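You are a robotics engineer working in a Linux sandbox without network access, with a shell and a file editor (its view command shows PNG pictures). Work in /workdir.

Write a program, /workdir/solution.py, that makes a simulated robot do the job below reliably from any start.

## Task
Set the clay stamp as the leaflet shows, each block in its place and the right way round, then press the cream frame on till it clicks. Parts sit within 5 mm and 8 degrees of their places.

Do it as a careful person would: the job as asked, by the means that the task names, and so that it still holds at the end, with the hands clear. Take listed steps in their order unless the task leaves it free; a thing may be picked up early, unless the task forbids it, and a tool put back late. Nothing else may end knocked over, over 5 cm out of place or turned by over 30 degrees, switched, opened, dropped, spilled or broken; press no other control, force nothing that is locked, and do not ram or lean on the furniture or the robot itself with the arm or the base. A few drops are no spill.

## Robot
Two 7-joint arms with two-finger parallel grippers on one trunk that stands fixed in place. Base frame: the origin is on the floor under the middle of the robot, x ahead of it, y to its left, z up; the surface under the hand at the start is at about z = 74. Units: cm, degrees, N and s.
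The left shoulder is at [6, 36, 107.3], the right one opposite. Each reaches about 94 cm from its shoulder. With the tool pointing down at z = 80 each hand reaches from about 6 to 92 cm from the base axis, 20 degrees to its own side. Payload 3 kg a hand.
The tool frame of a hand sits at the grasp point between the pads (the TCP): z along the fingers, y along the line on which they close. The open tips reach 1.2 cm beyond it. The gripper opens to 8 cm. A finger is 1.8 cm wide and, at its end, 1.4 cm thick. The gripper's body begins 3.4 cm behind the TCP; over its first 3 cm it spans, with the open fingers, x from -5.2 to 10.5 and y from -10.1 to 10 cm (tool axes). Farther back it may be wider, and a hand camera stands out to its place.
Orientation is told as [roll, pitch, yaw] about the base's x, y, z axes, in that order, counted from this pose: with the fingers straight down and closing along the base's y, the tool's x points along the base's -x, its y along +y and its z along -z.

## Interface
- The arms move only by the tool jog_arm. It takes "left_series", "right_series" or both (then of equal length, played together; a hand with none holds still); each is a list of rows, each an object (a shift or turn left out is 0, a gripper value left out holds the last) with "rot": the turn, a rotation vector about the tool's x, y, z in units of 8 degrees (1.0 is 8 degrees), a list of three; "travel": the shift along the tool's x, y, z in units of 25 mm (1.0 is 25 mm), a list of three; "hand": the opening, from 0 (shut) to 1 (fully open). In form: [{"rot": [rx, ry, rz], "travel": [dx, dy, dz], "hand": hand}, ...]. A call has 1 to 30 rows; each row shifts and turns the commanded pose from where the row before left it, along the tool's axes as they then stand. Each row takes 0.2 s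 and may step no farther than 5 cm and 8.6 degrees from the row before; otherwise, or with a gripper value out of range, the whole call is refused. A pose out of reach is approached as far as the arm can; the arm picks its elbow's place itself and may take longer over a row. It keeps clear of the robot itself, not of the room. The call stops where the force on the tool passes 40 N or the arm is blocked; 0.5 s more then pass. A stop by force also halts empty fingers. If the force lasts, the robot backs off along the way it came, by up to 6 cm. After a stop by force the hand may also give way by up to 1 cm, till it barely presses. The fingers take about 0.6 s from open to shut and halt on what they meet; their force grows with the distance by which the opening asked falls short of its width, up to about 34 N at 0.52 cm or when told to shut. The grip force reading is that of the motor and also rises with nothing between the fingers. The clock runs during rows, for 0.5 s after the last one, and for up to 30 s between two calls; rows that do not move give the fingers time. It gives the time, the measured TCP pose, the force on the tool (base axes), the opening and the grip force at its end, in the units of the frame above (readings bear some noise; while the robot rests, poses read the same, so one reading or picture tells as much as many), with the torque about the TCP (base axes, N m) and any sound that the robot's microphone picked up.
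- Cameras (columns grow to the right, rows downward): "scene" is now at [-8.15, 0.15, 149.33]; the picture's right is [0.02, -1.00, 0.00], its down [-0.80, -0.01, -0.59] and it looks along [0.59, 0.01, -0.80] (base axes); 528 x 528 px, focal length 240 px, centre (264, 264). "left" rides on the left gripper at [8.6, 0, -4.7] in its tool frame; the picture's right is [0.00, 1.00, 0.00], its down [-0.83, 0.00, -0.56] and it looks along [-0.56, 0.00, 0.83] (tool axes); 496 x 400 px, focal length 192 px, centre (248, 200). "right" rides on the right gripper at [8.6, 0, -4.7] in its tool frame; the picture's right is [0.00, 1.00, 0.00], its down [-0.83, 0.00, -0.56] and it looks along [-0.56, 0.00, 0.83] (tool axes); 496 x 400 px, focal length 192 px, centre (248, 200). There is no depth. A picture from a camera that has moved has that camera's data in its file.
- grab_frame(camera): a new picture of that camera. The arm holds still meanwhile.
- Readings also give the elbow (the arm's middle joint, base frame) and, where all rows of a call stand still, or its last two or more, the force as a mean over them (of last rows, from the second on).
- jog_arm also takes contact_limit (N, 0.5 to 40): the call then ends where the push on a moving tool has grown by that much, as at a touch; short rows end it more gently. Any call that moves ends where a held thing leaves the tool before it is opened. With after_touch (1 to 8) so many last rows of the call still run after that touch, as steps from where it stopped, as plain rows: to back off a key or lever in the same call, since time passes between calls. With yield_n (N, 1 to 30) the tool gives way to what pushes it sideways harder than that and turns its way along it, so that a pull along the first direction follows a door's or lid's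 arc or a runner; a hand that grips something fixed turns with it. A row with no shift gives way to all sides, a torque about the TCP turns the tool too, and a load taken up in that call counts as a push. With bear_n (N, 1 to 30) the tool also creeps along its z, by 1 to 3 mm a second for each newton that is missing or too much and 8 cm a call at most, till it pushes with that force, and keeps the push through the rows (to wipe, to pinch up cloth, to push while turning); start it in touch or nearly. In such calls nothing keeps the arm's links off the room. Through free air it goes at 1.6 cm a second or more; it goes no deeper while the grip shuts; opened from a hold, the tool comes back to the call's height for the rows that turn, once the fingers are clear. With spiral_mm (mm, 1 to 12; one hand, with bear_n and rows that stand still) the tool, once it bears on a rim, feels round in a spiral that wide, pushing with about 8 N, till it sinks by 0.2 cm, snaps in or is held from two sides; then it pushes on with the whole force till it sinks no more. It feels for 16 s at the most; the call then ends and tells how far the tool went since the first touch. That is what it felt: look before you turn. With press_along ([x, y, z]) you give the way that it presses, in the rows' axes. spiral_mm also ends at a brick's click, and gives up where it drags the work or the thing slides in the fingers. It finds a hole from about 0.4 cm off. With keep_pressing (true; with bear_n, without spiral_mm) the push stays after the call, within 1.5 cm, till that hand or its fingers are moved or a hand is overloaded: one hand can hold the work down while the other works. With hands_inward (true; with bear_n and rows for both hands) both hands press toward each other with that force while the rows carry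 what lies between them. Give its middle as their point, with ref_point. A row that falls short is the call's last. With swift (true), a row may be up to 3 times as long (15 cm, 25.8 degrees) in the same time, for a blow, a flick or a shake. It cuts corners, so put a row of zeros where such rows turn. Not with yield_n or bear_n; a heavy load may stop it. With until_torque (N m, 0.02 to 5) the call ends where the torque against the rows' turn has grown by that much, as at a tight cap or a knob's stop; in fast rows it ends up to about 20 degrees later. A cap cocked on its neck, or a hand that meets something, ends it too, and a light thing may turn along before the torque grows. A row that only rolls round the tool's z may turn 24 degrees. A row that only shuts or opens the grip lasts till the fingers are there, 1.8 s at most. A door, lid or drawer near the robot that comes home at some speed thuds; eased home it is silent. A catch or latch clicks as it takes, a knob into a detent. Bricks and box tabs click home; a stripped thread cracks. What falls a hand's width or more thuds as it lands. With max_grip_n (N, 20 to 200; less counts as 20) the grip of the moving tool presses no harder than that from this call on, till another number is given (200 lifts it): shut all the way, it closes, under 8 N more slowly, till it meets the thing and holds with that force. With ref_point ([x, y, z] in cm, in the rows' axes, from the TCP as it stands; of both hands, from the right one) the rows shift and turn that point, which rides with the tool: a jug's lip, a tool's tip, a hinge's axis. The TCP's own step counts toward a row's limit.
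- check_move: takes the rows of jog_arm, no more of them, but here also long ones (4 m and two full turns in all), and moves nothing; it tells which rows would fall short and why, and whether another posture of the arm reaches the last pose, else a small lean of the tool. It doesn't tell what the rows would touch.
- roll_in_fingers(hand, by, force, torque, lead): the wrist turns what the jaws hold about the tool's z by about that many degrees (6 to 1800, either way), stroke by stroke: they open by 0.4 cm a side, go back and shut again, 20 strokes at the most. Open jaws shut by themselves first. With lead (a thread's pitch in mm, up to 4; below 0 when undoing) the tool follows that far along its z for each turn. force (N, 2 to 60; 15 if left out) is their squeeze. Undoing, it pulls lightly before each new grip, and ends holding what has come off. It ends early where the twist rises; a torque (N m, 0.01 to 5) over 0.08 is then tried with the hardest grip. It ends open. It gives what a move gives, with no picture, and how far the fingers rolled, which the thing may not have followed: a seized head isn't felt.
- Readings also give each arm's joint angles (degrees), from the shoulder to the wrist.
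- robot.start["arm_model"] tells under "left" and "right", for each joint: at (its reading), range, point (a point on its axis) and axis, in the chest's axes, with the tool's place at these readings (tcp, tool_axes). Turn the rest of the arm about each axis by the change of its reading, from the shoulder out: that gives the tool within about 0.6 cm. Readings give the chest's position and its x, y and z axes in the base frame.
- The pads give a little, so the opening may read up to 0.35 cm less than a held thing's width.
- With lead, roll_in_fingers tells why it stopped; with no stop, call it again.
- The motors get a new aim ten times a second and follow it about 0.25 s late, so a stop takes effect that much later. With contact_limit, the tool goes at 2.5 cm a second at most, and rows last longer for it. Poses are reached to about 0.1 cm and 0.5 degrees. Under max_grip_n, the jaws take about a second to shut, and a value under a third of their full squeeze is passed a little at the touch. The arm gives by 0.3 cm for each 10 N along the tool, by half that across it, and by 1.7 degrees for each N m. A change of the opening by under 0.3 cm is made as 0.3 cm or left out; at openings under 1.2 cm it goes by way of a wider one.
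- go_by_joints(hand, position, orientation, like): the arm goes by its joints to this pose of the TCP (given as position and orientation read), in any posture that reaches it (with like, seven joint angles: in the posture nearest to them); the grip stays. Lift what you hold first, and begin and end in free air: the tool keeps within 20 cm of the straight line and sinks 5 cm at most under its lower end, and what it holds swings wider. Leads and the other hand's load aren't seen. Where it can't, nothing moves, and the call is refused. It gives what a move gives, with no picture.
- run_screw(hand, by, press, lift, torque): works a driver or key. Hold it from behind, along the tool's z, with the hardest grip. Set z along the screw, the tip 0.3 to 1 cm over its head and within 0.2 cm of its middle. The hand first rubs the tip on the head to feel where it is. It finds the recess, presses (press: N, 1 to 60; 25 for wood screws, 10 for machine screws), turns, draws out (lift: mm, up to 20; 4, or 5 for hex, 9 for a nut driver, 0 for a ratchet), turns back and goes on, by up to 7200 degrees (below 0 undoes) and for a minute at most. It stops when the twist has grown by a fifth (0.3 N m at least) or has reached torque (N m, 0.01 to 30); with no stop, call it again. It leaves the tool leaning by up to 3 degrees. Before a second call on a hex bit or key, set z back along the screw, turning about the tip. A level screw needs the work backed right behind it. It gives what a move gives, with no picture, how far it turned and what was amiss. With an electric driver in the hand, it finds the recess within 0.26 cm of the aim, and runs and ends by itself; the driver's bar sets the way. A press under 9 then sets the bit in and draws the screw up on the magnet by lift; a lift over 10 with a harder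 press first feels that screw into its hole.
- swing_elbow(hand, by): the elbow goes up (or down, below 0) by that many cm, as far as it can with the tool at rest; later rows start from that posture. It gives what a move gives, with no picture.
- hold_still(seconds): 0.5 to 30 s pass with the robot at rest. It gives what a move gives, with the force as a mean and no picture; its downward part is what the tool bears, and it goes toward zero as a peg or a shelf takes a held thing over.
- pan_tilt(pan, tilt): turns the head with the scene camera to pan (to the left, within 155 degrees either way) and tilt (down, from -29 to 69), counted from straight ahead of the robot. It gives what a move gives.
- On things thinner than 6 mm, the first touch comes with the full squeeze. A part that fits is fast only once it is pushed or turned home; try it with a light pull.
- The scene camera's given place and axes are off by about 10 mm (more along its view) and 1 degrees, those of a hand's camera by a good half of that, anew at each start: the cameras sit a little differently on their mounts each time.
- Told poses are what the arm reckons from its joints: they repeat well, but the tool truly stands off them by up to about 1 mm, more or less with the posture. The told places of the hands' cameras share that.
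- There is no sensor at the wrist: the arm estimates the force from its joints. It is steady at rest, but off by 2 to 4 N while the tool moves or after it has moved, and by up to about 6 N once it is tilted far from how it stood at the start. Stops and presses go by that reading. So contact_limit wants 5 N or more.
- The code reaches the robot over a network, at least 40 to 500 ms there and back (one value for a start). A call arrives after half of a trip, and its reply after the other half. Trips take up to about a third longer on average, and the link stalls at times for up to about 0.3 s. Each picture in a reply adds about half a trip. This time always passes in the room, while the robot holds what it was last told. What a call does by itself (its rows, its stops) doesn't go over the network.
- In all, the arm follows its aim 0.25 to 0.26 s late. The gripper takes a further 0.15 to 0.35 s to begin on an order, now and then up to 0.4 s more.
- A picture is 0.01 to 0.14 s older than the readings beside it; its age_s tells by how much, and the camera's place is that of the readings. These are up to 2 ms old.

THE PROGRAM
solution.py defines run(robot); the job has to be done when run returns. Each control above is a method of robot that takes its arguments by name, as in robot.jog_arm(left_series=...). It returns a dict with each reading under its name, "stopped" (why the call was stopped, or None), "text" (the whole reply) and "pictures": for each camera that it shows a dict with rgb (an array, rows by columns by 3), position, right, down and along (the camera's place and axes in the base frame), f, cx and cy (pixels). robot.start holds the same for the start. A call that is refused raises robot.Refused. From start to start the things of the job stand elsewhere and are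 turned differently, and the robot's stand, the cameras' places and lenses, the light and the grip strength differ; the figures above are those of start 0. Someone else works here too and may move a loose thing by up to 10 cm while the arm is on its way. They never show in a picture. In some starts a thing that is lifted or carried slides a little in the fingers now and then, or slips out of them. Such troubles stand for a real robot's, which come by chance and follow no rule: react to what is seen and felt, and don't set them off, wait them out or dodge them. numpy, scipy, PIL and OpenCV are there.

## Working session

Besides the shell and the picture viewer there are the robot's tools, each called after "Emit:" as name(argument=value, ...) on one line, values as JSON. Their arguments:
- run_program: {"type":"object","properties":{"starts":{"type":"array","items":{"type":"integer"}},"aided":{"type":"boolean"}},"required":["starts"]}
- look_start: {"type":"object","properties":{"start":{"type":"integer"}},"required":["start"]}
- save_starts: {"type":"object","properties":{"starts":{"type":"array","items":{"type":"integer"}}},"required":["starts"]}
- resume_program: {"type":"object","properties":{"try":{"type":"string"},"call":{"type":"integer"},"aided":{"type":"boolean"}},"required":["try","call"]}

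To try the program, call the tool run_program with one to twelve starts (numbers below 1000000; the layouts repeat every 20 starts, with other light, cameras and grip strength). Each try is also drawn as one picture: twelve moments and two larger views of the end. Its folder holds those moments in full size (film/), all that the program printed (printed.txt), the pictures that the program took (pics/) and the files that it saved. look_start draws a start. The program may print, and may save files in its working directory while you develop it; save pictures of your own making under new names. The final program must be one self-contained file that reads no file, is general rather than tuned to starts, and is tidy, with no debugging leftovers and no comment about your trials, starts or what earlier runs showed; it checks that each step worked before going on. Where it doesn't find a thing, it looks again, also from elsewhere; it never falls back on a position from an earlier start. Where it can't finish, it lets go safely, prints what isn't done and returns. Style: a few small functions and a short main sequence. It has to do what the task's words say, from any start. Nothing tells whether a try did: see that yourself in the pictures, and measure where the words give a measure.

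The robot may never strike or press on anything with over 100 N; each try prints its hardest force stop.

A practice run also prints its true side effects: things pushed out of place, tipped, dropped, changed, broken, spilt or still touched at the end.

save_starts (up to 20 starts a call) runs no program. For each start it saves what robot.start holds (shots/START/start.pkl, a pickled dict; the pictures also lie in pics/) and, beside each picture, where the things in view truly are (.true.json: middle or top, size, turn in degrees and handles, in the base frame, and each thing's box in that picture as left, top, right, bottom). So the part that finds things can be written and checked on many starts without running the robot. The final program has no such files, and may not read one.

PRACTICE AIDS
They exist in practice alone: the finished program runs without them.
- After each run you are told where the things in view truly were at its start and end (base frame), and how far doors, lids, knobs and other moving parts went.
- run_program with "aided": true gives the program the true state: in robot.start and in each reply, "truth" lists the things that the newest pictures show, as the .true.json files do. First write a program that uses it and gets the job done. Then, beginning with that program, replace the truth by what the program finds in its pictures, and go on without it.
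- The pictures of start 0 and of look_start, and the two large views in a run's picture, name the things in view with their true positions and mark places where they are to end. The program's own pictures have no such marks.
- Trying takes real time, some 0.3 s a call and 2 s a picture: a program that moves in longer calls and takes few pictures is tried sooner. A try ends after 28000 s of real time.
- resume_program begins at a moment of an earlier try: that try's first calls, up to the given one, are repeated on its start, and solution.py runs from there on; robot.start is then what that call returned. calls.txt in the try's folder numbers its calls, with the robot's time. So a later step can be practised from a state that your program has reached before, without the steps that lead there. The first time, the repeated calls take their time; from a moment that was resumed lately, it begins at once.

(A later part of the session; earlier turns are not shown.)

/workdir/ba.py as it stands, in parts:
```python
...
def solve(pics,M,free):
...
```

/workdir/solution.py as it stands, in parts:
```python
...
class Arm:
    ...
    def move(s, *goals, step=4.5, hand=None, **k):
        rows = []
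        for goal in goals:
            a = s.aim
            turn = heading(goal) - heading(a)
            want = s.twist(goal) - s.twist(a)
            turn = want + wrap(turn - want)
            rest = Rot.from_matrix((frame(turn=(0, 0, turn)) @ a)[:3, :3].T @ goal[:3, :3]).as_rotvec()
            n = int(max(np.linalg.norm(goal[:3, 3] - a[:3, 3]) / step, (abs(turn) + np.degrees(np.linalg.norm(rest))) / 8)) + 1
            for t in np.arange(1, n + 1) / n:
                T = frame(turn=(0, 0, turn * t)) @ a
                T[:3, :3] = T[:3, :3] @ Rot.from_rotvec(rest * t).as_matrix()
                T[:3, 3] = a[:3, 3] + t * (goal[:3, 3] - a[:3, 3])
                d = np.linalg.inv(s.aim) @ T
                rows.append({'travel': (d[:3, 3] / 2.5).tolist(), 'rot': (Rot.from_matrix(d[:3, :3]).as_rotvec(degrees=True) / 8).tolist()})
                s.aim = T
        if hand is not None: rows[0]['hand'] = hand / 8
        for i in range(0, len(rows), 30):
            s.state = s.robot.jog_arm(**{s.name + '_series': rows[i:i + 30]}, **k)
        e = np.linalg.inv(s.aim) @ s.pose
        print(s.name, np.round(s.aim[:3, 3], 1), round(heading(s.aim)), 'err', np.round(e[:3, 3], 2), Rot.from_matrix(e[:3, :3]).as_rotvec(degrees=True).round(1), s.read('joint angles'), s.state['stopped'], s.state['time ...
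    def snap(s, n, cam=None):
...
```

```bash
cd /workdir; sed -i 's/^        print(s.name, np.round/        if 0: print(s.name, np.round/' solution.py
cat > vis.py <<'EOF'
import cv2
import numpy as np
from scipy.spatial.transform import Rotation as Rot

TABLE = 74.0


def frame(at=(0, 0, 0), turn=(0, 0, 0)):
    T = np.eye(4)
    T[:3, :3] = Rot.from_euler("xyz", turn, degrees=True).as_matrix()
    T[:3, 3] = at
    return T

inv = np.linalg.inv
def apply(T, points):
    return np.asarray(points) @ T[:3, :3].T + T[:3, 3]


class Shape:
    def __init__(self, lines, boxes, gap):
        points, tangents = [], []
        for line in lines:
            line = np.asarray(line, float)
            steps = np.linalg.norm(np.diff(line, axis=0), axis=1)
            ends = np.cumsum(steps)
            n = max(1, round(ends[-1] / gap))
            at = (np.arange(n) + 0.5) * ends[-1] / n
            i = np.searchsorted(ends, at)
            tangent = (line[i + 1] - line[i]) / steps[i, None]
            points.append(line[i + 1] - tangent * (ends[i] - at)[:, None])
            tangents.append(tangent)
        self.points, self.tangents = np.vstack(points), np.vstack(tangents)
        self.boxes = np.array(boxes, float).reshape(-1, 2, 3)


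def hidden(points, eye, pose, boxes):
    back = inv(pose)
    p, ray = apply(back, points)[:, None], (apply(back, eye) - apply(back, points))[:, None] + 1e-9
    a, b = (boxes[:, 0] - p) / ray, (boxes[:, 1] - p) / ray
    near, far = np.minimum(a, b).max(2), np.maximum(a, b).min(2)
    return ((near < far) & (far > 0) & (near < 1)).any(1)


class View:
    def __init__(self, picture, mount=np.eye(4), tool=None, opening=8):
        told = np.eye(4)
        told[:3, :3] = Rot.from_matrix(np.array([picture[k] for k in ("right", "down", "along")]).T).as_matrix()
        told[:3, 3] = picture["position"]
        self.told, self.camera, self.tool = told, told @ mount, tool
        self.focal, self.centre = picture["f"], np.array([picture["cx"], picture["cy"]]) - 0.5
        self.rgb = np.asarray(picture["rgb"], np.float32)
        self.tone = np.log(cv2.GaussianBlur(self.rgb, (0, 0), 0.6) + 25)
        h = opening / 2
        finger = np.array([[(-1, h - .2, -1.2), (1, h + 1.5, 1.3)], [(-1.2, h + .8, -2.2), (1.2, h + 3, -.5)], [(-1.4, h + 1.8, -4), (1.4, h + 4.4, -1.8)]])
        other = finger.copy(); other[..., 1] = -finger[:, ::-1, 1]
        self.hand = np.vstack([finger, other, [[(-5, -10, -8), (3, 10, -3.3)]]])

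    def pixels(self, points):
        q = apply(inv(self.camera), points)
        return self.centre + self.focal * q[..., :2] / np.maximum(q[..., 2:], 0.1)

    def sample(self, image, uv):
        flat = uv.reshape(-1, uv.shape[-2], 2).astype(np.float32)
        out = cv2.remap(image, flat, None, cv2.INTER_CUBIC, borderMode=cv2.BORDER_REPLICATE)
        return out.reshape(*uv.shape[:-1], -1)

    def sees(self, points, solids=()):
        uv = self.pixels(points)
        seen = ((uv > 3) & (uv < 2 * self.centre - 3)).all(1)
        for pose, boxes in [*solids, (self.tool, self.hand)]:
            if pose is not None:
                seen &= ~hidden(points, self.camera[:3, 3], pose, boxes)
        return seen

    def ground(self, uv, z):
        ray = np.append((np.asarray(uv) - self.centre) / self.focal, 1) @ self.camera[:3, :3].T
        return self.camera[:3, 3] + ray * (z - self.camera[2, 3]) / ray[2]
EOF
cat > data.py <<'EOF'
import pickle,glob,json,numpy as np
from vis import *
DOWN=np.diag([-1.,1,-1,1])
def tool(r,side): return frame(r[side+'_position'],r[side+'_orientation'])@DOWN
def view(r,mount=None):
    side=list(r['pictures'])[0]
    if side=='scene': return View(r['pictures'][side])
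    return View(r['pictures'][side],np.eye(4) if mount is None else mount,tool(r,side),r[side+'_opening'])
def survey(s): return pickle.load(open(glob.glob(f'/workdir/runs/00[56]_start{s}/explore.pkl')[0],'rb'))
def truth(d):
    th={}
    for r in d.values():
        for t in r['truth']: th[(t['name'],tuple(t['centre']))]=t
    return list(th.values())
EOF
```

```text
(no output)
```

Emit:
run_program(starts=[10,11,12,13,14,15,16,17,18,19], aided=true)

```text
start 10: the program ran to its end; ended at 52 s after 32 calls; force stops 0; side effects: none; picture: runs/006_start10/film.png
truly, at the start (base frame, cm): steel stamp bed middle [68.8, -6.6, 75.6], turned 101.0 degrees; star block middle [78.0, 10.3, 75.6], turned 123.0 degrees; letter block middle [55.9, -32.6, 75.6], turned 124.0 degrees; letter block middle [62.8, 21.3, 75.6], turned 119.0 degrees; letter block middle [75.1, -24.5, 75.6], turned -112.0 degrees; letter block middle [76.4, 20.5, 75.6], turned -64.0 degrees; letter block middle [60.0, -20.6, 75.6], turned -82.0 degrees; letter block middle [60.1, 2.0, 75.6], turned -105.0 degrees; letter block middle [81.8, -22.2, 75.6], turned -138.0 degrees; letter block middle [51.9, 21.6, 75.6], turned -45.0 degrees; star block middle [76.1, -33.5, 75.6], turned -54.0 degrees; keeper frame middle [80.4, -5.9, 75.8], turned 84.0 degrees
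truly, at the end (base frame, cm): steel stamp bed middle [68.8, -6.6, 75.6], turned 101.0 degrees; star block middle [78.0, 10.3, 75.6], turned 123.0 degrees; letter block middle [55.9, -32.6, 75.6], turned 124.0 degrees; letter block middle [62.8, 21.3, 75.6], turned 119.0 degrees; letter block middle [75.1, -24.5, 75.6], turned -112.0 degrees; letter block middle [76.4, 20.5, 75.6], turned -64.0 degrees; letter block middle [60.0, -20.6, 75.6], turned -82.0 degrees; letter block middle [60.1, 2.0, 75.6], turned -105.0 degrees; letter block middle [81.8, -22.2, 75.6], turned -138.0 degrees; letter block middle [51.9, 21.6, 75.6], turned -45.0 degrees; star block middle [76.1, -33.5, 75.6], turned -54.0 degrees; keeper frame middle [80.4, -5.9, 75.8], turned 84.0 degrees

start 11: the program ran to its end; ended at 48 s after 30 calls; force stops 0; side effects: none; picture: runs/006_start11/film.png
truly, at the start (base frame, cm): steel stamp bed middle [38.4, -11.9, 75.6], turned -114.0 degrees; star block middle [68.4, 12.6, 75.6], turned 4.0 degrees; letter block middle [67.6, -42.2, 75.6], turned 174.0 degrees; letter block middle [49.2, 20.3, 75.6], turned -164.0 degrees; letter block middle [54.4, -39.9, 75.6], turned -7.0 degrees; letter block middle [65.2, 18.3, 75.6], turned 6.0 degrees; letter block middle [55.8, -30.5, 75.6], turned 112.0 degrees; letter block middle [52.2, 14.8, 75.6], turned -56.0 degrees; letter block middle [53.5, -21.0, 75.6], turned -155.0 degrees; letter block middle [58.8, 32.9, 75.6], turned -6.0 degrees; star block middle [49.7, -26.6, 75.6], turned -112.0 degrees; keeper frame middle [62.9, -9.3, 75.3], turned 104.0 degrees; frame rest middle [59.2, -9.4, 74.6], turned -68.0 degrees
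truly, at the end (base frame, cm): steel stamp bed middle [38.4, -11.9, 75.6], turned -114.0 degrees; star block middle [68.4, 12.6, 75.6], turned 4.0 degrees; letter block middle [67.6, -42.2, 75.6], turned 174.0 degrees; letter block middle [49.2, 20.3, 75.6], turned -164.0 degrees; letter block middle [54.4, -39.9, 75.6], turned -7.0 degrees; letter block middle [65.2, 18.3, 75.6], turned 6.0 degrees; letter block middle [55.8, -30.5, 75.6], turned 112.0 degrees; letter block middle [52.2, 14.8, 75.6], turned -56.0 degrees; letter block middle [53.5, -21.0, 75.6], turned -155.0 degrees; letter block middle [58.8, 32.9, 75.6], turned -6.0 degrees; star block middle [49.7, -26.6, 75.6], turned -112.0 degrees; keeper frame middle [62.9, -9.3, 75.3], turned 104.0 degrees; small petal drying board middle [66.4, 65.2, 75.0], turned -90.0 degrees

start 12: the program ran to its end; ended at 52 s after 32 calls; force stops 0; side effects: none; picture: runs/006_start12/film.png
truly, at the start (base frame, cm): steel stamp bed middle [61.4, -10.2, 75.6], turned 12.0 degrees; star block middle [81.4, 12.8, 75.6], turned -80.0 degrees; letter block middle [58.3, -37.2, 75.6], turned -127.0 degrees; letter block middle [55.3, 9.5, 75.6], turned 49.0 degrees; letter block middle [71.8, -25.1, 75.6], turned 63.0 degrees; letter block middle [74.8, 11.9, 75.6], turned -65.0 degrees; letter block middle [65.8, -20.2, 75.6], turned -76.0 degrees; letter block middle [69.1, 3.7, 75.6], turned -21.0 degrees; letter block middle [72.8, -30.9, 75.6], turned -44.0 degrees; letter block middle [66.9, 18.8, 75.6], turned -41.0 degrees; star block middle [64.3, -35.8, 75.6], turned -140.0 degrees; keeper frame middle [82.6, -6.7, 75.8], turned -91.0 degrees; frame rest middle [82.6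, -6.7, 74.6], turned -91.0 degrees
truly, at the end (base frame, cm): steel stamp bed middle [61.4, -10.2, 75.6], turned 12.0 degrees; star block middle [81.4, 12.8, 75.6], turned -80.0 degrees; letter block middle [58.3, -37.2, 75.6], turned -127.0 degrees; letter block middle [55.3, 9.5, 75.6], turned 49.0 degrees; letter block middle [71.8, -25.1, 75.6], turned 63.0 degrees; letter block middle [74.8, 11.9, 75.6], turned -65.0 degrees; letter block middle [65.8, -20.2, 75.6], turned -76.0 degrees; letter block middle [69.1, 3.7, 75.6], turned -21.0 degrees; letter block middle [72.8, -30.9, 75.6], turned -44.0 degrees; letter block middle [66.9, 18.8, 75.6], turned -41.0 degrees; star block middle [64.3, -35.8, 75.6], turned -140.0 degrees; keeper frame middle [82.6, -6.7, 75.8], turned -91.0 degrees

start 13: the program ran to its end; ended at 51 s after 30 calls; force stops 0; side effects: none; picture: runs/006_start13/film.png
truly, at the start (base frame, cm): steel stamp bed middle [51.5, 1.7, 75.6], turned 101.0 degrees; star block middle [64.4, 18.0, 75.6], turned -28.0 degrees; letter block middle [45.8, -34.9, 75.6], turned -23.0 degrees; letter block middle [43.4, 14.2, 75.6], turned 8.0 degrees; letter block middle [63.2, -30.7, 75.6], turned 40.0 degrees; letter block middle [60.3, 31.5, 75.6], turned -97.0 degrees; letter block middle [42.4, -7.8, 75.6], turned -55.0 degrees; letter block middle [61.1, 25.1, 75.6], turned 151.0 degrees; letter block middle [53.8, -28.9, 75.6], turned 15.0 degrees; letter block middle [43.9, 35.3, 75.6], turned -140.0 degrees; star block middle [48.1, -28.2, 75.6], turned -90.0 degrees; keeper frame middle [66.5, 1.7, 75.8], turned -111.0 degrees; frame rest middle [66.5, 1.7, 74.6], turned -111.0 degrees; stamp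 leaflet middle [89.6, -11.7, 87.3], turned -80.0 degrees
truly, at the end (base frame, cm): steel stamp bed middle [51.5, 1.7, 75.6], turned 101.0 degrees; star block middle [64.4, 18.0, 75.6], turned -28.0 degrees; letter block middle [45.8, -34.9, 75.6], turned -23.0 degrees; letter block middle [43.4, 14.2, 75.6], turned 8.0 degrees; letter block middle [63.2, -30.7, 75.6], turned 40.0 degrees; letter block middle [60.3, 31.5, 75.6], turned -97.0 degrees; letter block middle [42.4, -7.8, 75.6], turned -55.0 degrees; letter block middle [61.1, 25.1, 75.6], turned 151.0 degrees; letter block middle [53.8, -28.9, 75.6], turned 15.0 degrees; letter block middle [43.9, 35.3, 75.6], turned -140.0 degrees; star block middle [48.1, -28.2, 75.6], turned -90.0 degrees; keeper frame middle [66.5, 1.7, 75.8], turned -111.0 degrees; spacer tube middle [51.5, -80.8, 81.5], turned -90.0 degrees

start 14: the program ran to its end; ended at 64 s after 34 calls; force stops 0; side effects: none; picture: runs/006_start14/film.png
truly, at the start (base frame, cm): steel stamp bed middle [50.7, -4.7, 75.6], turned 128.0 degrees; star block middle [56.4, 16.7, 75.6], turned 159.0 degrees; letter block middle [64.5, -42.5, 75.6], turned -129.0 degrees; letter block middle [60.0, 10.7, 75.6], turned -3.0 degrees; letter block middle [61.2, -32.7, 75.6], turned -171.0 degrees; letter block middle [60.5, 23.9, 75.6], turned 68.0 degrees; letter block middle [51.4, -24.0, 75.6], turned 4.0 degrees; letter block middle [46.7, 10.4, 75.6], turned -35.0 degrees; letter block middle [69.4, -24.2, 75.6], turned -157.0 degrees; letter block middle [48.4, 33.5, 75.6], turned 50.0 degrees; star block middle [60.9, -27.6, 75.6], turned -120.0 degrees; keeper frame middle [68.9, -2.9, 75.8], turned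 -102.0 degrees; frame rest middle [68.9, -2.9, 74.6], turned -102.0 degrees; stamp leaflet middle [88.0, -9.8, 87.3], turned -92.0 degrees
truly, at the end (base frame, cm): steel stamp bed middle [50.7, -4.7, 75.6], turned 128.0 degrees; star block middle [56.4, 16.7, 75.6], turned 159.0 degrees; letter block middle [64.5, -42.5, 75.6], turned -129.0 degrees; letter block middle [60.0, 10.7, 75.6], turned -3.0 degrees; letter block middle [61.2, -32.7, 75.6], turned -171.0 degrees; letter block middle [60.5, 23.9, 75.6], turned 68.0 degrees; letter block middle [51.4, -24.0, 75.6], turned 4.0 degrees; letter block middle [46.7, 10.4, 75.6], turned -35.0 degrees; letter block middle [69.4, -24.2, 75.6], turned -157.0 degrees; star block middle [60.9, -27.6, 75.6], turned -120.0 degrees; keeper frame middle [68.9, -2.9, 75.8], turned -102.0 degrees; small clay petal middle [62.8, 62.8, 77.5], turned -90.0 degrees; small clay petal middle [62.8, 71.0, 77.5], turned -90.0 degrees

start 15: the program ran to its end; ended at 45 s after 32 calls; force stops 0; side effects: none; picture: runs/006_start15/film.png
truly, at the start (base frame, cm): steel stamp bed middle [45.5, 0.6, 75.6], turned 15.0 degrees; star block middle [68.4, 22.3, 75.6], turned -61.0 degrees; letter block middle [54.7, -18.3, 75.6], turned 107.0 degrees; letter block middle [72.1, 11.9, 75.6], turned -14.0 degrees; letter block middle [66.5, -31.8, 75.6], turned -96.0 degrees; letter block middle [75.8, 22.2, 75.6], turned -2.0 degrees; letter block middle [60.6, -8.4, 75.6], turned -129.0 degrees; letter block middle [61.9, 15.7, 75.6], turned 27.0 degrees; letter block middle [60.8, -22.6, 75.6], turned -7.0 degrees; letter block middle [49.6, 27.1, 75.6], turned 32.0 degrees; star block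 middle [61.0, -27.6, 75.6], turned -132.0 degrees; keeper frame middle [70.3, -3.1, 75.8], turned 101.0 degrees; frame rest middle [73.0, -1.0, 74.6], turned -90.0 degrees; stamp leaflet middle [89.8, -3.3, 87.3], turned -88.0 degrees; small clay petal middle [67.8, 67.8, 77.5], turned -90.0 degrees; clay candle seat middle [74.7, 65.2, 76.1], turned -90.0 degrees
truly, at the end (base frame, cm): steel stamp bed middle [45.5, 0.6, 75.6], turned 15.0 degrees; star block middle [68.4, 22.3, 75.6], turned -61.0 degrees; letter block middle [54.7, -18.3, 75.6], turned 107.0 degrees; letter block middle [72.1, 11.9, 75.6], turned -14.0 degrees; letter block middle [66.5, -31.8, 75.6], turned -96.0 degrees; letter block middle [75.8, 22.2, 75.6], turned -2.0 degrees; letter block middle [60.6, -8.4, 75.6], turned -129.0 degrees; letter block middle [61.9, 15.7, 75.6], turned 27.0 degrees; letter block middle [60.8, -22.6, 75.6], turned -7.0 degrees; letter block middle [49.6, 27.1, 75.6], turned 32.0 degrees; star block middle [61.0, -27.6, 75.6], turned -132.0 degrees; keeper frame middle [70.3, -3.1, 75.8], turned 101.0 degrees

start 16: the program ran to its end; ended at 49 s after 32 calls; force stops 0; side effects: none; picture: runs/006_start16/film.png
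truly, at the start (base frame, cm): steel stamp bed middle [55.8, -4.8, 75.6], turned 161.0 degrees; star block middle [68.1, 15.5, 75.6], turned -154.0 degrees; letter block middle [42.1, -35.4, 75.6], turned 163.0 degrees; letter block middle [66.6, 5.4, 75.6], turned 60.0 degrees; letter block middle [81.1, -30.3, 75.6], turned 143.0 degrees; letter block middle [62.7, 19.7, 75.6], turned 65.0 degrees; letter block middle [59.2, -20.1, 75.6], turned -117.0 degrees; letter block middle [61.6, 9.4, 75.6], turned 23.0 degrees; letter block middle [75.4, -28.5, 75.6], turned 141.0 degrees; letter block middle [56.5, 24.2, 75.6], turned 21.0 degrees; star block middle [47.6, -22.3, 75.6], turned -78.0 degrees; keeper frame middle [73.0, -6.0, 75.8], turned -90.0 degrees; stamp leaflet middle [89.9, 6.9, 87.3], turned -96.0 degrees; frame rest middle [73.0, -6.0, 74.6], turned -90.0 degrees; bud vase middle [99.5, 34.0, 80.0], turned -90.0 degrees
truly, at the end (base frame, cm): steel stamp bed middle [55.8, -4.8, 75.6], turned 161.0 degrees; star block middle [68.1, 15.5, 75.6], turned -154.0 degrees; letter block middle [42.1, -35.4, 75.6], turned 163.0 degrees; letter block middle [66.6, 5.4, 75.6], turned 60.0 degrees; letter block middle [81.1, -30.3, 75.6], turned 143.0 degrees; letter block middle [62.7, 19.7, 75.6], turned 65.0 degrees; letter block middle [59.2, -20.1, 75.6], turned -117.0 degrees; letter block middle [61.6, 9.4, 75.6], turned 23.0 degrees; letter block middle [75.4, -28.5, 75.6], turned 141.0 degrees; letter block middle [56.5, 24.2, 75.6], turned 21.0 degrees; star block middle [47.6, -22.3, 75.6], turned -78.0 degrees; keeper frame middle [73.0, -6.0, 75.8], turned -90.0 degrees

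start 17: the program ran to its end; ended at 51 s after 32 calls; force stops 0; side effects: none; picture: runs/006_start17/film.png
truly, at the start (base frame, cm): steel stamp bed middle [47.8, 7.8, 75.6], turned -60.0 degrees; star block middle [70.6, 19.7, 75.6], turned -79.0 degrees; letter block middle [41.8, -17.7, 75.6], turned 92.0 degrees; letter block middle [51.9, 29.1, 75.6], turned -39.0 degrees; letter block middle [72.8, -16.0, 75.6], turned -51.0 degrees; letter block middle [64.0, 34.1, 75.6], turned 104.0 degrees; letter block middle [55.5, -7.8, 75.6], turned -55.0 degrees; letter block middle [60.3, 24.3, 75.6], turned 159.0 degrees; letter block middle [55.3, -15.1, 75.6], turned 175.0 degrees; letter block middle [38.8, 32.1, 75.6], turned -60.0 degrees; star block middle [44.9, -21.7, 75.6], turned -173.0 degrees; keeper frame middle [64.9, 3.9, 75.6], turned -77.0 degrees; frame rest middle [67.9, 7.3, 74.6], turned -73.0 degrees
truly, at the end (base frame, cm): steel stamp bed middle [47.8, 7.8, 75.6], turned -60.0 degrees; letter block middle [41.8, -17.7, 75.6], turned 92.0 degrees; letter block middle [51.9, 29.1, 75.6], turned -39.0 degrees; letter block middle [72.8, -16.0, 75.6], turned -51.0 degrees; letter block middle [64.0, 34.1, 75.6], turned 104.0 degrees; letter block middle [55.5, -7.8, 75.6], turned -55.0 degrees; letter block middle [60.3, 24.3, 75.6], turned 159.0 degrees; letter block middle [55.3, -15.1, 75.6], turned 175.0 degrees; letter block middle [38.8, 32.1, 75.6], turned -60.0 degrees; star block middle [44.9, -21.7, 75.6], turned -173.0 degrees; keeper frame middle [64.9, 3.9, 75.6], turned -77.0 degrees; spacer tube middle [51.5, -75.8, 81.5], turned -90.0 degrees; spacer tube middle [61.5, -75.8, 81.5],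 turned -90.0 degrees

start 18: the program ran to its end; ended at 52 s after 32 calls; force stops 0; side effects: none; picture: runs/006_start18/film.png
truly, at the start (base frame, cm): steel stamp bed middle [57.4, -16.5, 75.6], turned 174.0 degrees; star block middle [71.1, 13.5, 75.6], turned 6.0 degrees; letter block middle [52.2, -34.0, 75.6], turned -73.0 degrees; letter block middle [64.0, 12.5, 75.6], turned -135.0 degrees; letter block middle [76.6, -39.3, 75.6], turned -90.0 degrees; letter block middle [59.4, 7.2, 75.6], turned 118.0 degrees; letter block middle [62.5, -27.0, 75.6], turned -65.0 degrees; letter block middle [57.0, -0.7, 75.6], turned -76.0 degrees; letter block middle [67.7, -29.6, 75.6], turned -87.0 degrees; letter block middle [63.1, 25.2, 75.6], turned -127.0 degrees; star block middle [48.7, -28.4, 75.6], turned -20.0 degrees; keeper frame middle [76.5, -4.8, 75.8], turned -82.0 degrees
truly, at the end (base frame, cm): steel stamp bed middle [57.4, -16.5, 75.6], turned 174.0 degrees; star block middle [71.1, 13.5, 75.6], turned 6.0 degrees; letter block middle [52.2, -34.0, 75.6], turned -73.0 degrees; letter block middle [64.0, 12.5, 75.6], turned -135.0 degrees; letter block middle [76.6, -39.3, 75.6], turned -90.0 degrees; letter block middle [59.4, 7.2, 75.6], turned 118.0 degrees; letter block middle [62.5, -27.0, 75.6], turned -65.0 degrees; letter block middle [57.0, -0.7, 75.6], turned -76.0 degrees; letter block middle [67.7, -29.6, 75.6], turned -87.0 degrees; letter block middle [63.1, 25.2, 75.6], turned -127.0 degrees; star block middle [48.7, -28.4, 75.6], turned -20.0 degrees; keeper frame middle [76.5, -4.8, 75.8], turned -82.0 degrees

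start 19: the program ran to its end; ended at 52 s after 30 calls; force stops 0; side effects: none; picture: runs/006_start19/film.png
truly, at the start (base frame, cm): steel stamp bed middle [43.5, -5.0, 75.6], turned -175.0 degrees; star block middle [74.6, 12.9, 75.6], turned -86.0 degrees; letter block middle [55.9, -38.8, 75.6], turned -122.0 degrees; letter block middle [55.8, 18.5, 75.6], turned 115.0 degrees; letter block middle [61.2, -29.3, 75.6], turned -79.0 degrees; letter block middle [67.9, 26.6, 75.6], turned 88.0 degrees; letter block middle [50.8, -15.3, 75.6], turned -77.0 degrees; letter block middle [59.9, 4.2, 75.6], turned -74.0 degrees; letter block middle [67.6, -34.3, 75.6], turned 168.0 degrees; letter block middle [46.5, 11.6, 75.6], turned -157.0 degrees; star block middle [60.7, -19.7, 75.6], turned -114.0 degrees; keeper frame middle [70.2, -6.0, 75.8], turned 82.0 degrees; frame rest middle [68.0, -6.0, 74.6], turned -90.0 degrees; stamp leaflet middle [90.4, -6.4, 87.3], turned -91.0 degrees
truly, at the end (base frame, cm): steel stamp bed middle [43.5, -5.0, 75.6], turned -175.0 degrees; star block middle [74.6, 12.9, 75.6], turned -86.0 degrees; letter block middle [55.9, -38.8, 75.6], turned -122.0 degrees; letter block middle [55.8, 18.5, 75.6], turned 115.0 degrees; letter block middle [61.2, -29.3, 75.6], turned -79.0 degrees; letter block middle [67.9, 26.6, 75.6], turned 88.0 degrees; letter block middle [50.8, -15.3, 75.6], turned -77.0 degrees; letter block middle [59.9, 4.2, 75.6], turned -74.0 degrees; letter block middle [67.6, -34.3, 75.6], turned 168.0 degrees; letter block middle [46.5, 11.6, 75.6], turned -157.0 degrees; star block middle [60.7, -19.7, 75.6], turned -114.0 degrees; keeper frame middle [70.2, -6.0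, 75.8], turned 82.0 degrees; small clay petal middle [62.8, 62.8, 77.5], turned -90.0 degrees
```

```bash
cd /workdir
python3 - <<'EOF'
from data import *
import cv2
for s in range(20):
    d=survey(s)
    print(s,[(t['name'][:14],t['centre'][:2],t['yaw']) for t in truth(d) if 'leaflet' in t['name'] or 'board' in t['name']])
ims=[]
for s in (8,9):
    d=survey(s)
    ims.append(np.hstack([d[k]['pictures'][k.split('_')[0]]['rgb'][::-1,::-1,::-1] for k in ('left_sB','left_sC','left_sA')]))
cv2.imwrite('tmp/a.png',np.vstack(ims))
EOF
```

```text
0 [('stamp leaflet', [99.3, -17.7], -86.0)]
1 [('stamp leaflet', [96.7, -17.4], -101.0)]
2 [('stamp leaflet', [89.0, 2.6], -90.0)]
3 [('stamp leaflet', [97.4, -7.9], -98.0)]
4 [('stamp leaflet', [93.0, 9.8], -97.0)]
5 [('stamp leaflet', [90.2, -2.4], -89.0)]
6 [('stamp leaflet', [96.3, -15.6], -87.0)]
7 [('stamp leaflet', [95.9, -1.6], -91.0)]
8 [('stamp leaflet', [99.5, 9.4], -83.0)]
9 [('stamp leaflet', [95.2, -6.5], -84.0)]
10 [('stamp leaflet', [103.9, 1.7], -81.0)]
11 [('stamp leaflet', [91.1, -4.0], -86.0), ('small petal dr', [66.4, 65.2], -90.0)]
12 [('stamp leaflet', [101.0, -18.1], -98.0)]
13 [('stamp leaflet', [89.6, -11.7], -80.0)]
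14 [('stamp leaflet', [88.0, -9.8], -92.0)]
15 [('stamp leaflet', [89.8, -3.3], -88.0)]
16 [('stamp leaflet', [89.9, 6.9], -96.0)]
17 [('stamp leaflet', [90.9, 7.2], -84.0)]
18 [('stamp leaflet', [95.1, -9.0], -84.0)]
19 [('stamp leaflet', [90.4, -6.4], -91.0)]
```

View /workdir/tmp/a.png

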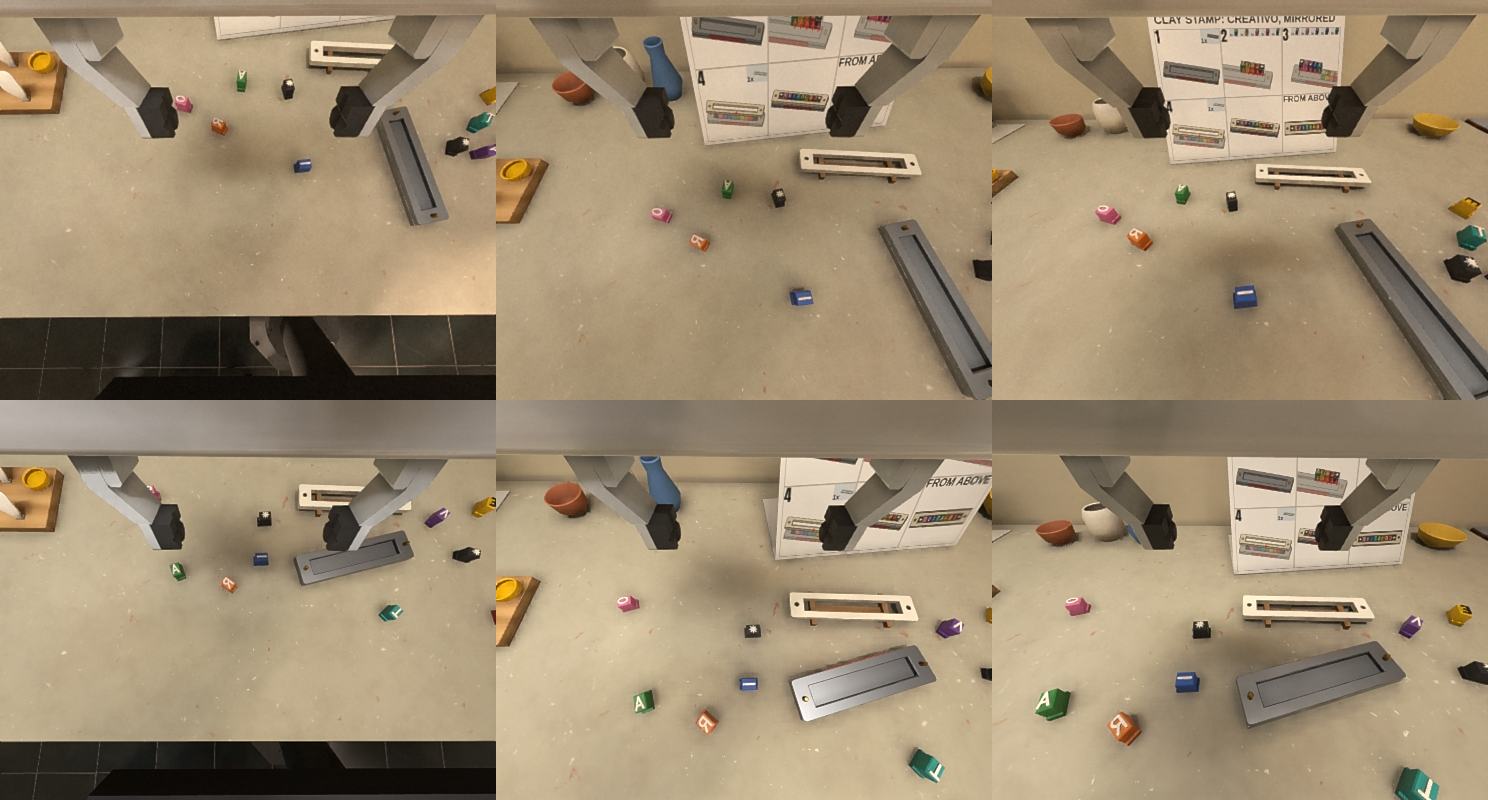

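```bash
cd /workdir; cat >> vis.py <<'EOF'


def nudge(x):
    T = np.eye(4)
    T[:3, :3], T[:3, 3] = Rot.from_rotvec(x[3:], degrees=True).as_matrix(), x[:3]
    return T


def find_edges(view, shape, pose, radius, solids=()):
    points = apply(pose, shape.points)
    seen = np.flatnonzero(view.sees(points, [(pose, shape.boxes), *solids]))
    if not len(seen):
        return seen, np.zeros((0, 2)), np.zeros((0, 2)), np.zeros(0), np.zeros(0)
    uv = view.pixels(points[seen])
    along = view.pixels(apply(pose, (shape.points + 0.01 * shape.tangents)[seen])) - uv
    along /= np.linalg.norm(along, axis=1, keepdims=True) + 1e-9
    normal = along[:, ::-1] * (1, -1)
    offsets = np.arange(-radius - 1, radius + 1.1, 0.5)
    line = uv[:, None] + offsets[:, None] * normal[:, None]
    profile = sum(view.sample(view.tone, line + t * along[:, None]) for t in (-1, 0, 1)) / 3
    slope = np.linalg.norm(profile[:, 2:] - profile[:, :-2], axis=2)
    before, middle, after = slope[:, :-2], slope[:, 1:-1], slope[:, 2:]
    offsets = offsets[2:-2] + 0.25 * np.clip((after - before) / (2 * middle - before - after + 1e-9), -1, 1)
    strength = (middle >= np.maximum(before, after)) * middle ** 2 / (middle ** 2 + 0.06 ** 2)
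    best = np.arange(len(seen)), np.argmax(strength * np.exp(-(offsets / radius) ** 2), axis=1)
    return seen, uv + offsets[best][:, None] * normal, normal, strength[best], offsets[best]


def fit(shape, pose, views, slack, radii=(6, 4, 3, 2, 2), solids=(), mount_slack=(0,) * 6):
    """Returns pose, mount change, share."""
    slack, x = np.array([*slack, *mount_slack], float), np.zeros(12)
    free = np.flatnonzero(slack)
    cameras = [v.camera for v in views]

    def misses(x):
        for v, camera in zip(views, cameras):
            v.camera = camera @ nudge(x[6:])
        return np.concatenate([((v.pixels(apply(pose @ nudge(x[:6]), shape.points[i])) - at) * normal).sum(1) for v, (i, at, normal, *_) in zip(views, found)])

    for radius in radii:
        found = [find_edges(v, shape, pose @ nudge(x[:6]), radius, solids) for v in views]
        strength = np.concatenate([f[3] for f in found])
        slopes = np.array([misses(x + 1e-3 * np.eye(12)[k]) for k in free]).T
        miss = misses(x)
        slopes = (slopes - miss[:, None]) / 1e-3
        step = np.zeros(len(free))
        for _ in range(8):
            w = strength / (1 + ((miss + slopes @ step) / (radius / 4)) ** 2) ** 2
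            step = np.linalg.solve(slopes.T * w @ slopes + np.diag(slack[free] ** -2), -slopes.T * w @ miss - x[free] / slack[free] ** 2)
        x[free] += step
        miss = misses(x)
    share = np.sum(strength * np.exp(-miss ** 2)) / max(len(miss), 1)
    return pose @ nudge(x[:6]), nudge(x[6:]), share


def rect(hx, hy, z, cut=0.0):
    return [[(-hx + cut, s * hy, z), (hx - cut, s * hy, z)] for s in (-1, 1)] + [[(s * hx, -hy + cut, z), (s * hx, hy - cut, z)] for s in (-1, 1)]
def box(hx, hy, z0, z1, x=0, y=0, shrink=0.03):
    return [(x - hx + shrink, y - hy + shrink, z0 + shrink), (x + hx - shrink, y + hy - shrink, z1 - shrink)]
def ring(hx, hy, ix, iy, z0, z1):
    return [box(hx, (hy - iy) / 2, z0, z1, y=s * (hy + iy) / 2) for s in (-1, 1)] + [box((hx - ix) / 2, hy, z0, z1, x=s * (hx + ix) / 2) for s in (-1, 1)]
def oval(rx, ry, z, x=0, y=0, start=0, end=360):
    a = np.radians(np.linspace(start, end, 25))
    return np.column_stack([x + rx * np.cos(a), y + ry * np.sin(a), np.full(25, z)])
EOF
cat >> data.py <<'EOF'
def draw(v,items,k=2,solids=(),crop=None):
    im=cv2.resize((255*(v.rgb[...,::-1]/255)**.8).astype(np.uint8),None,fx=k,fy=k,interpolation=cv2.INTER_CUBIC)
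    for shape,pose in items:
        P=apply(pose,shape.points); P=P[v.sees(P,[(pose,shape.boxes),*solids])]
        for u,w in (v.pixels(P)+.5)*k-.5: cv2.circle(im,(int(round(u*8)),int(round(w*8))),6,(0,255,0),-1,cv2.LINE_AA,3)
    if crop is not None:
        c,(w,h)=crop; u,t=((v.pixels(np.array(c,float))+.5)*k); im=cv2.getRectSubPix(im,(w,h),(float(u),float(t)))
    return np.ascontiguousarray(im[::-1,::-1])
def p6(T): return np.r_[T[:3,3],Rot.from_matrix(T[:3,:3]).as_euler('xyz',degrees=True)].round(2)
np.set_printoptions(suppress=True,linewidth=200)
EOF
cat > t1.py <<'EOF'
from data import *
def bedlines():
    return rect(11.6,3,1.92,.6)+rect(9.12,1.55,1.88,.1)+rect(9.12,1.55,1.2,.1)+rect(11.6,3,0,.6)
BED=Shape(bedlines(),ring(11.6,3,9.12,1.55,0,1.9)+[box(11.6,3,0,1.2)],.4)
if __name__=='__main__':
  out={}
  for s in range(20):
    d=survey(s); t=[t for t in truth(d) if 'bed' in t['name']][0]
    B=frame([*t['centre'][:2],74],(0,0,t['yaw']))
    for side in ('left','right'):
        vs=[view(r) for k,r in d.items() if k.startswith(side+'_bed')]
        P,M,sh=fit(BED,B,vs,(1,1,0,0,0,2),(16,16,12,12,8,6,4,3,2,2),mount_slack=(.5,)*3+(.6,)*3)
        each=[fit(BED,P,[v],(1,1,1,0,0,2),(3,2,2)) for v in vs]
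        out[s,side]=(P,M)
        print(s,side[0],p6(inv(B)@P)[[0,1,5]],p6(M),round(sh,2),np.abs([p6(inv(P)@e[0])[[0,1,2,5]] for e in each]).max(0))
  pickle.dump(out,open('cal.pkl','wb'))
EOF
time python3 t1.py
```

```text
Traceback (most recent call last):
  File "/workdir/t1.py", line 11, in <module>
    vs=[view(r) for k,r in d.items() if k.startswith(side+'_bed')]
        ~~~~^^^
  File "/workdir/data.py", line 8, in view
    return View(r['pictures'][side],np.eye(4) if mount is None else mount,tool(r,side),r[side+'_opening'])
                                                                          ~~~~^^^^^^^^
  File "/workdir/data.py", line 4, in tool
    def tool(r,side): return frame(r[side+'_position'],r[side+'_orientation'])@DOWN
                                   ~^^^^^^^^^^^^^^^^^^
KeyError: 'left_position'

real	0m0.317s
user	0m0.454s
sys	0m0.048s
```

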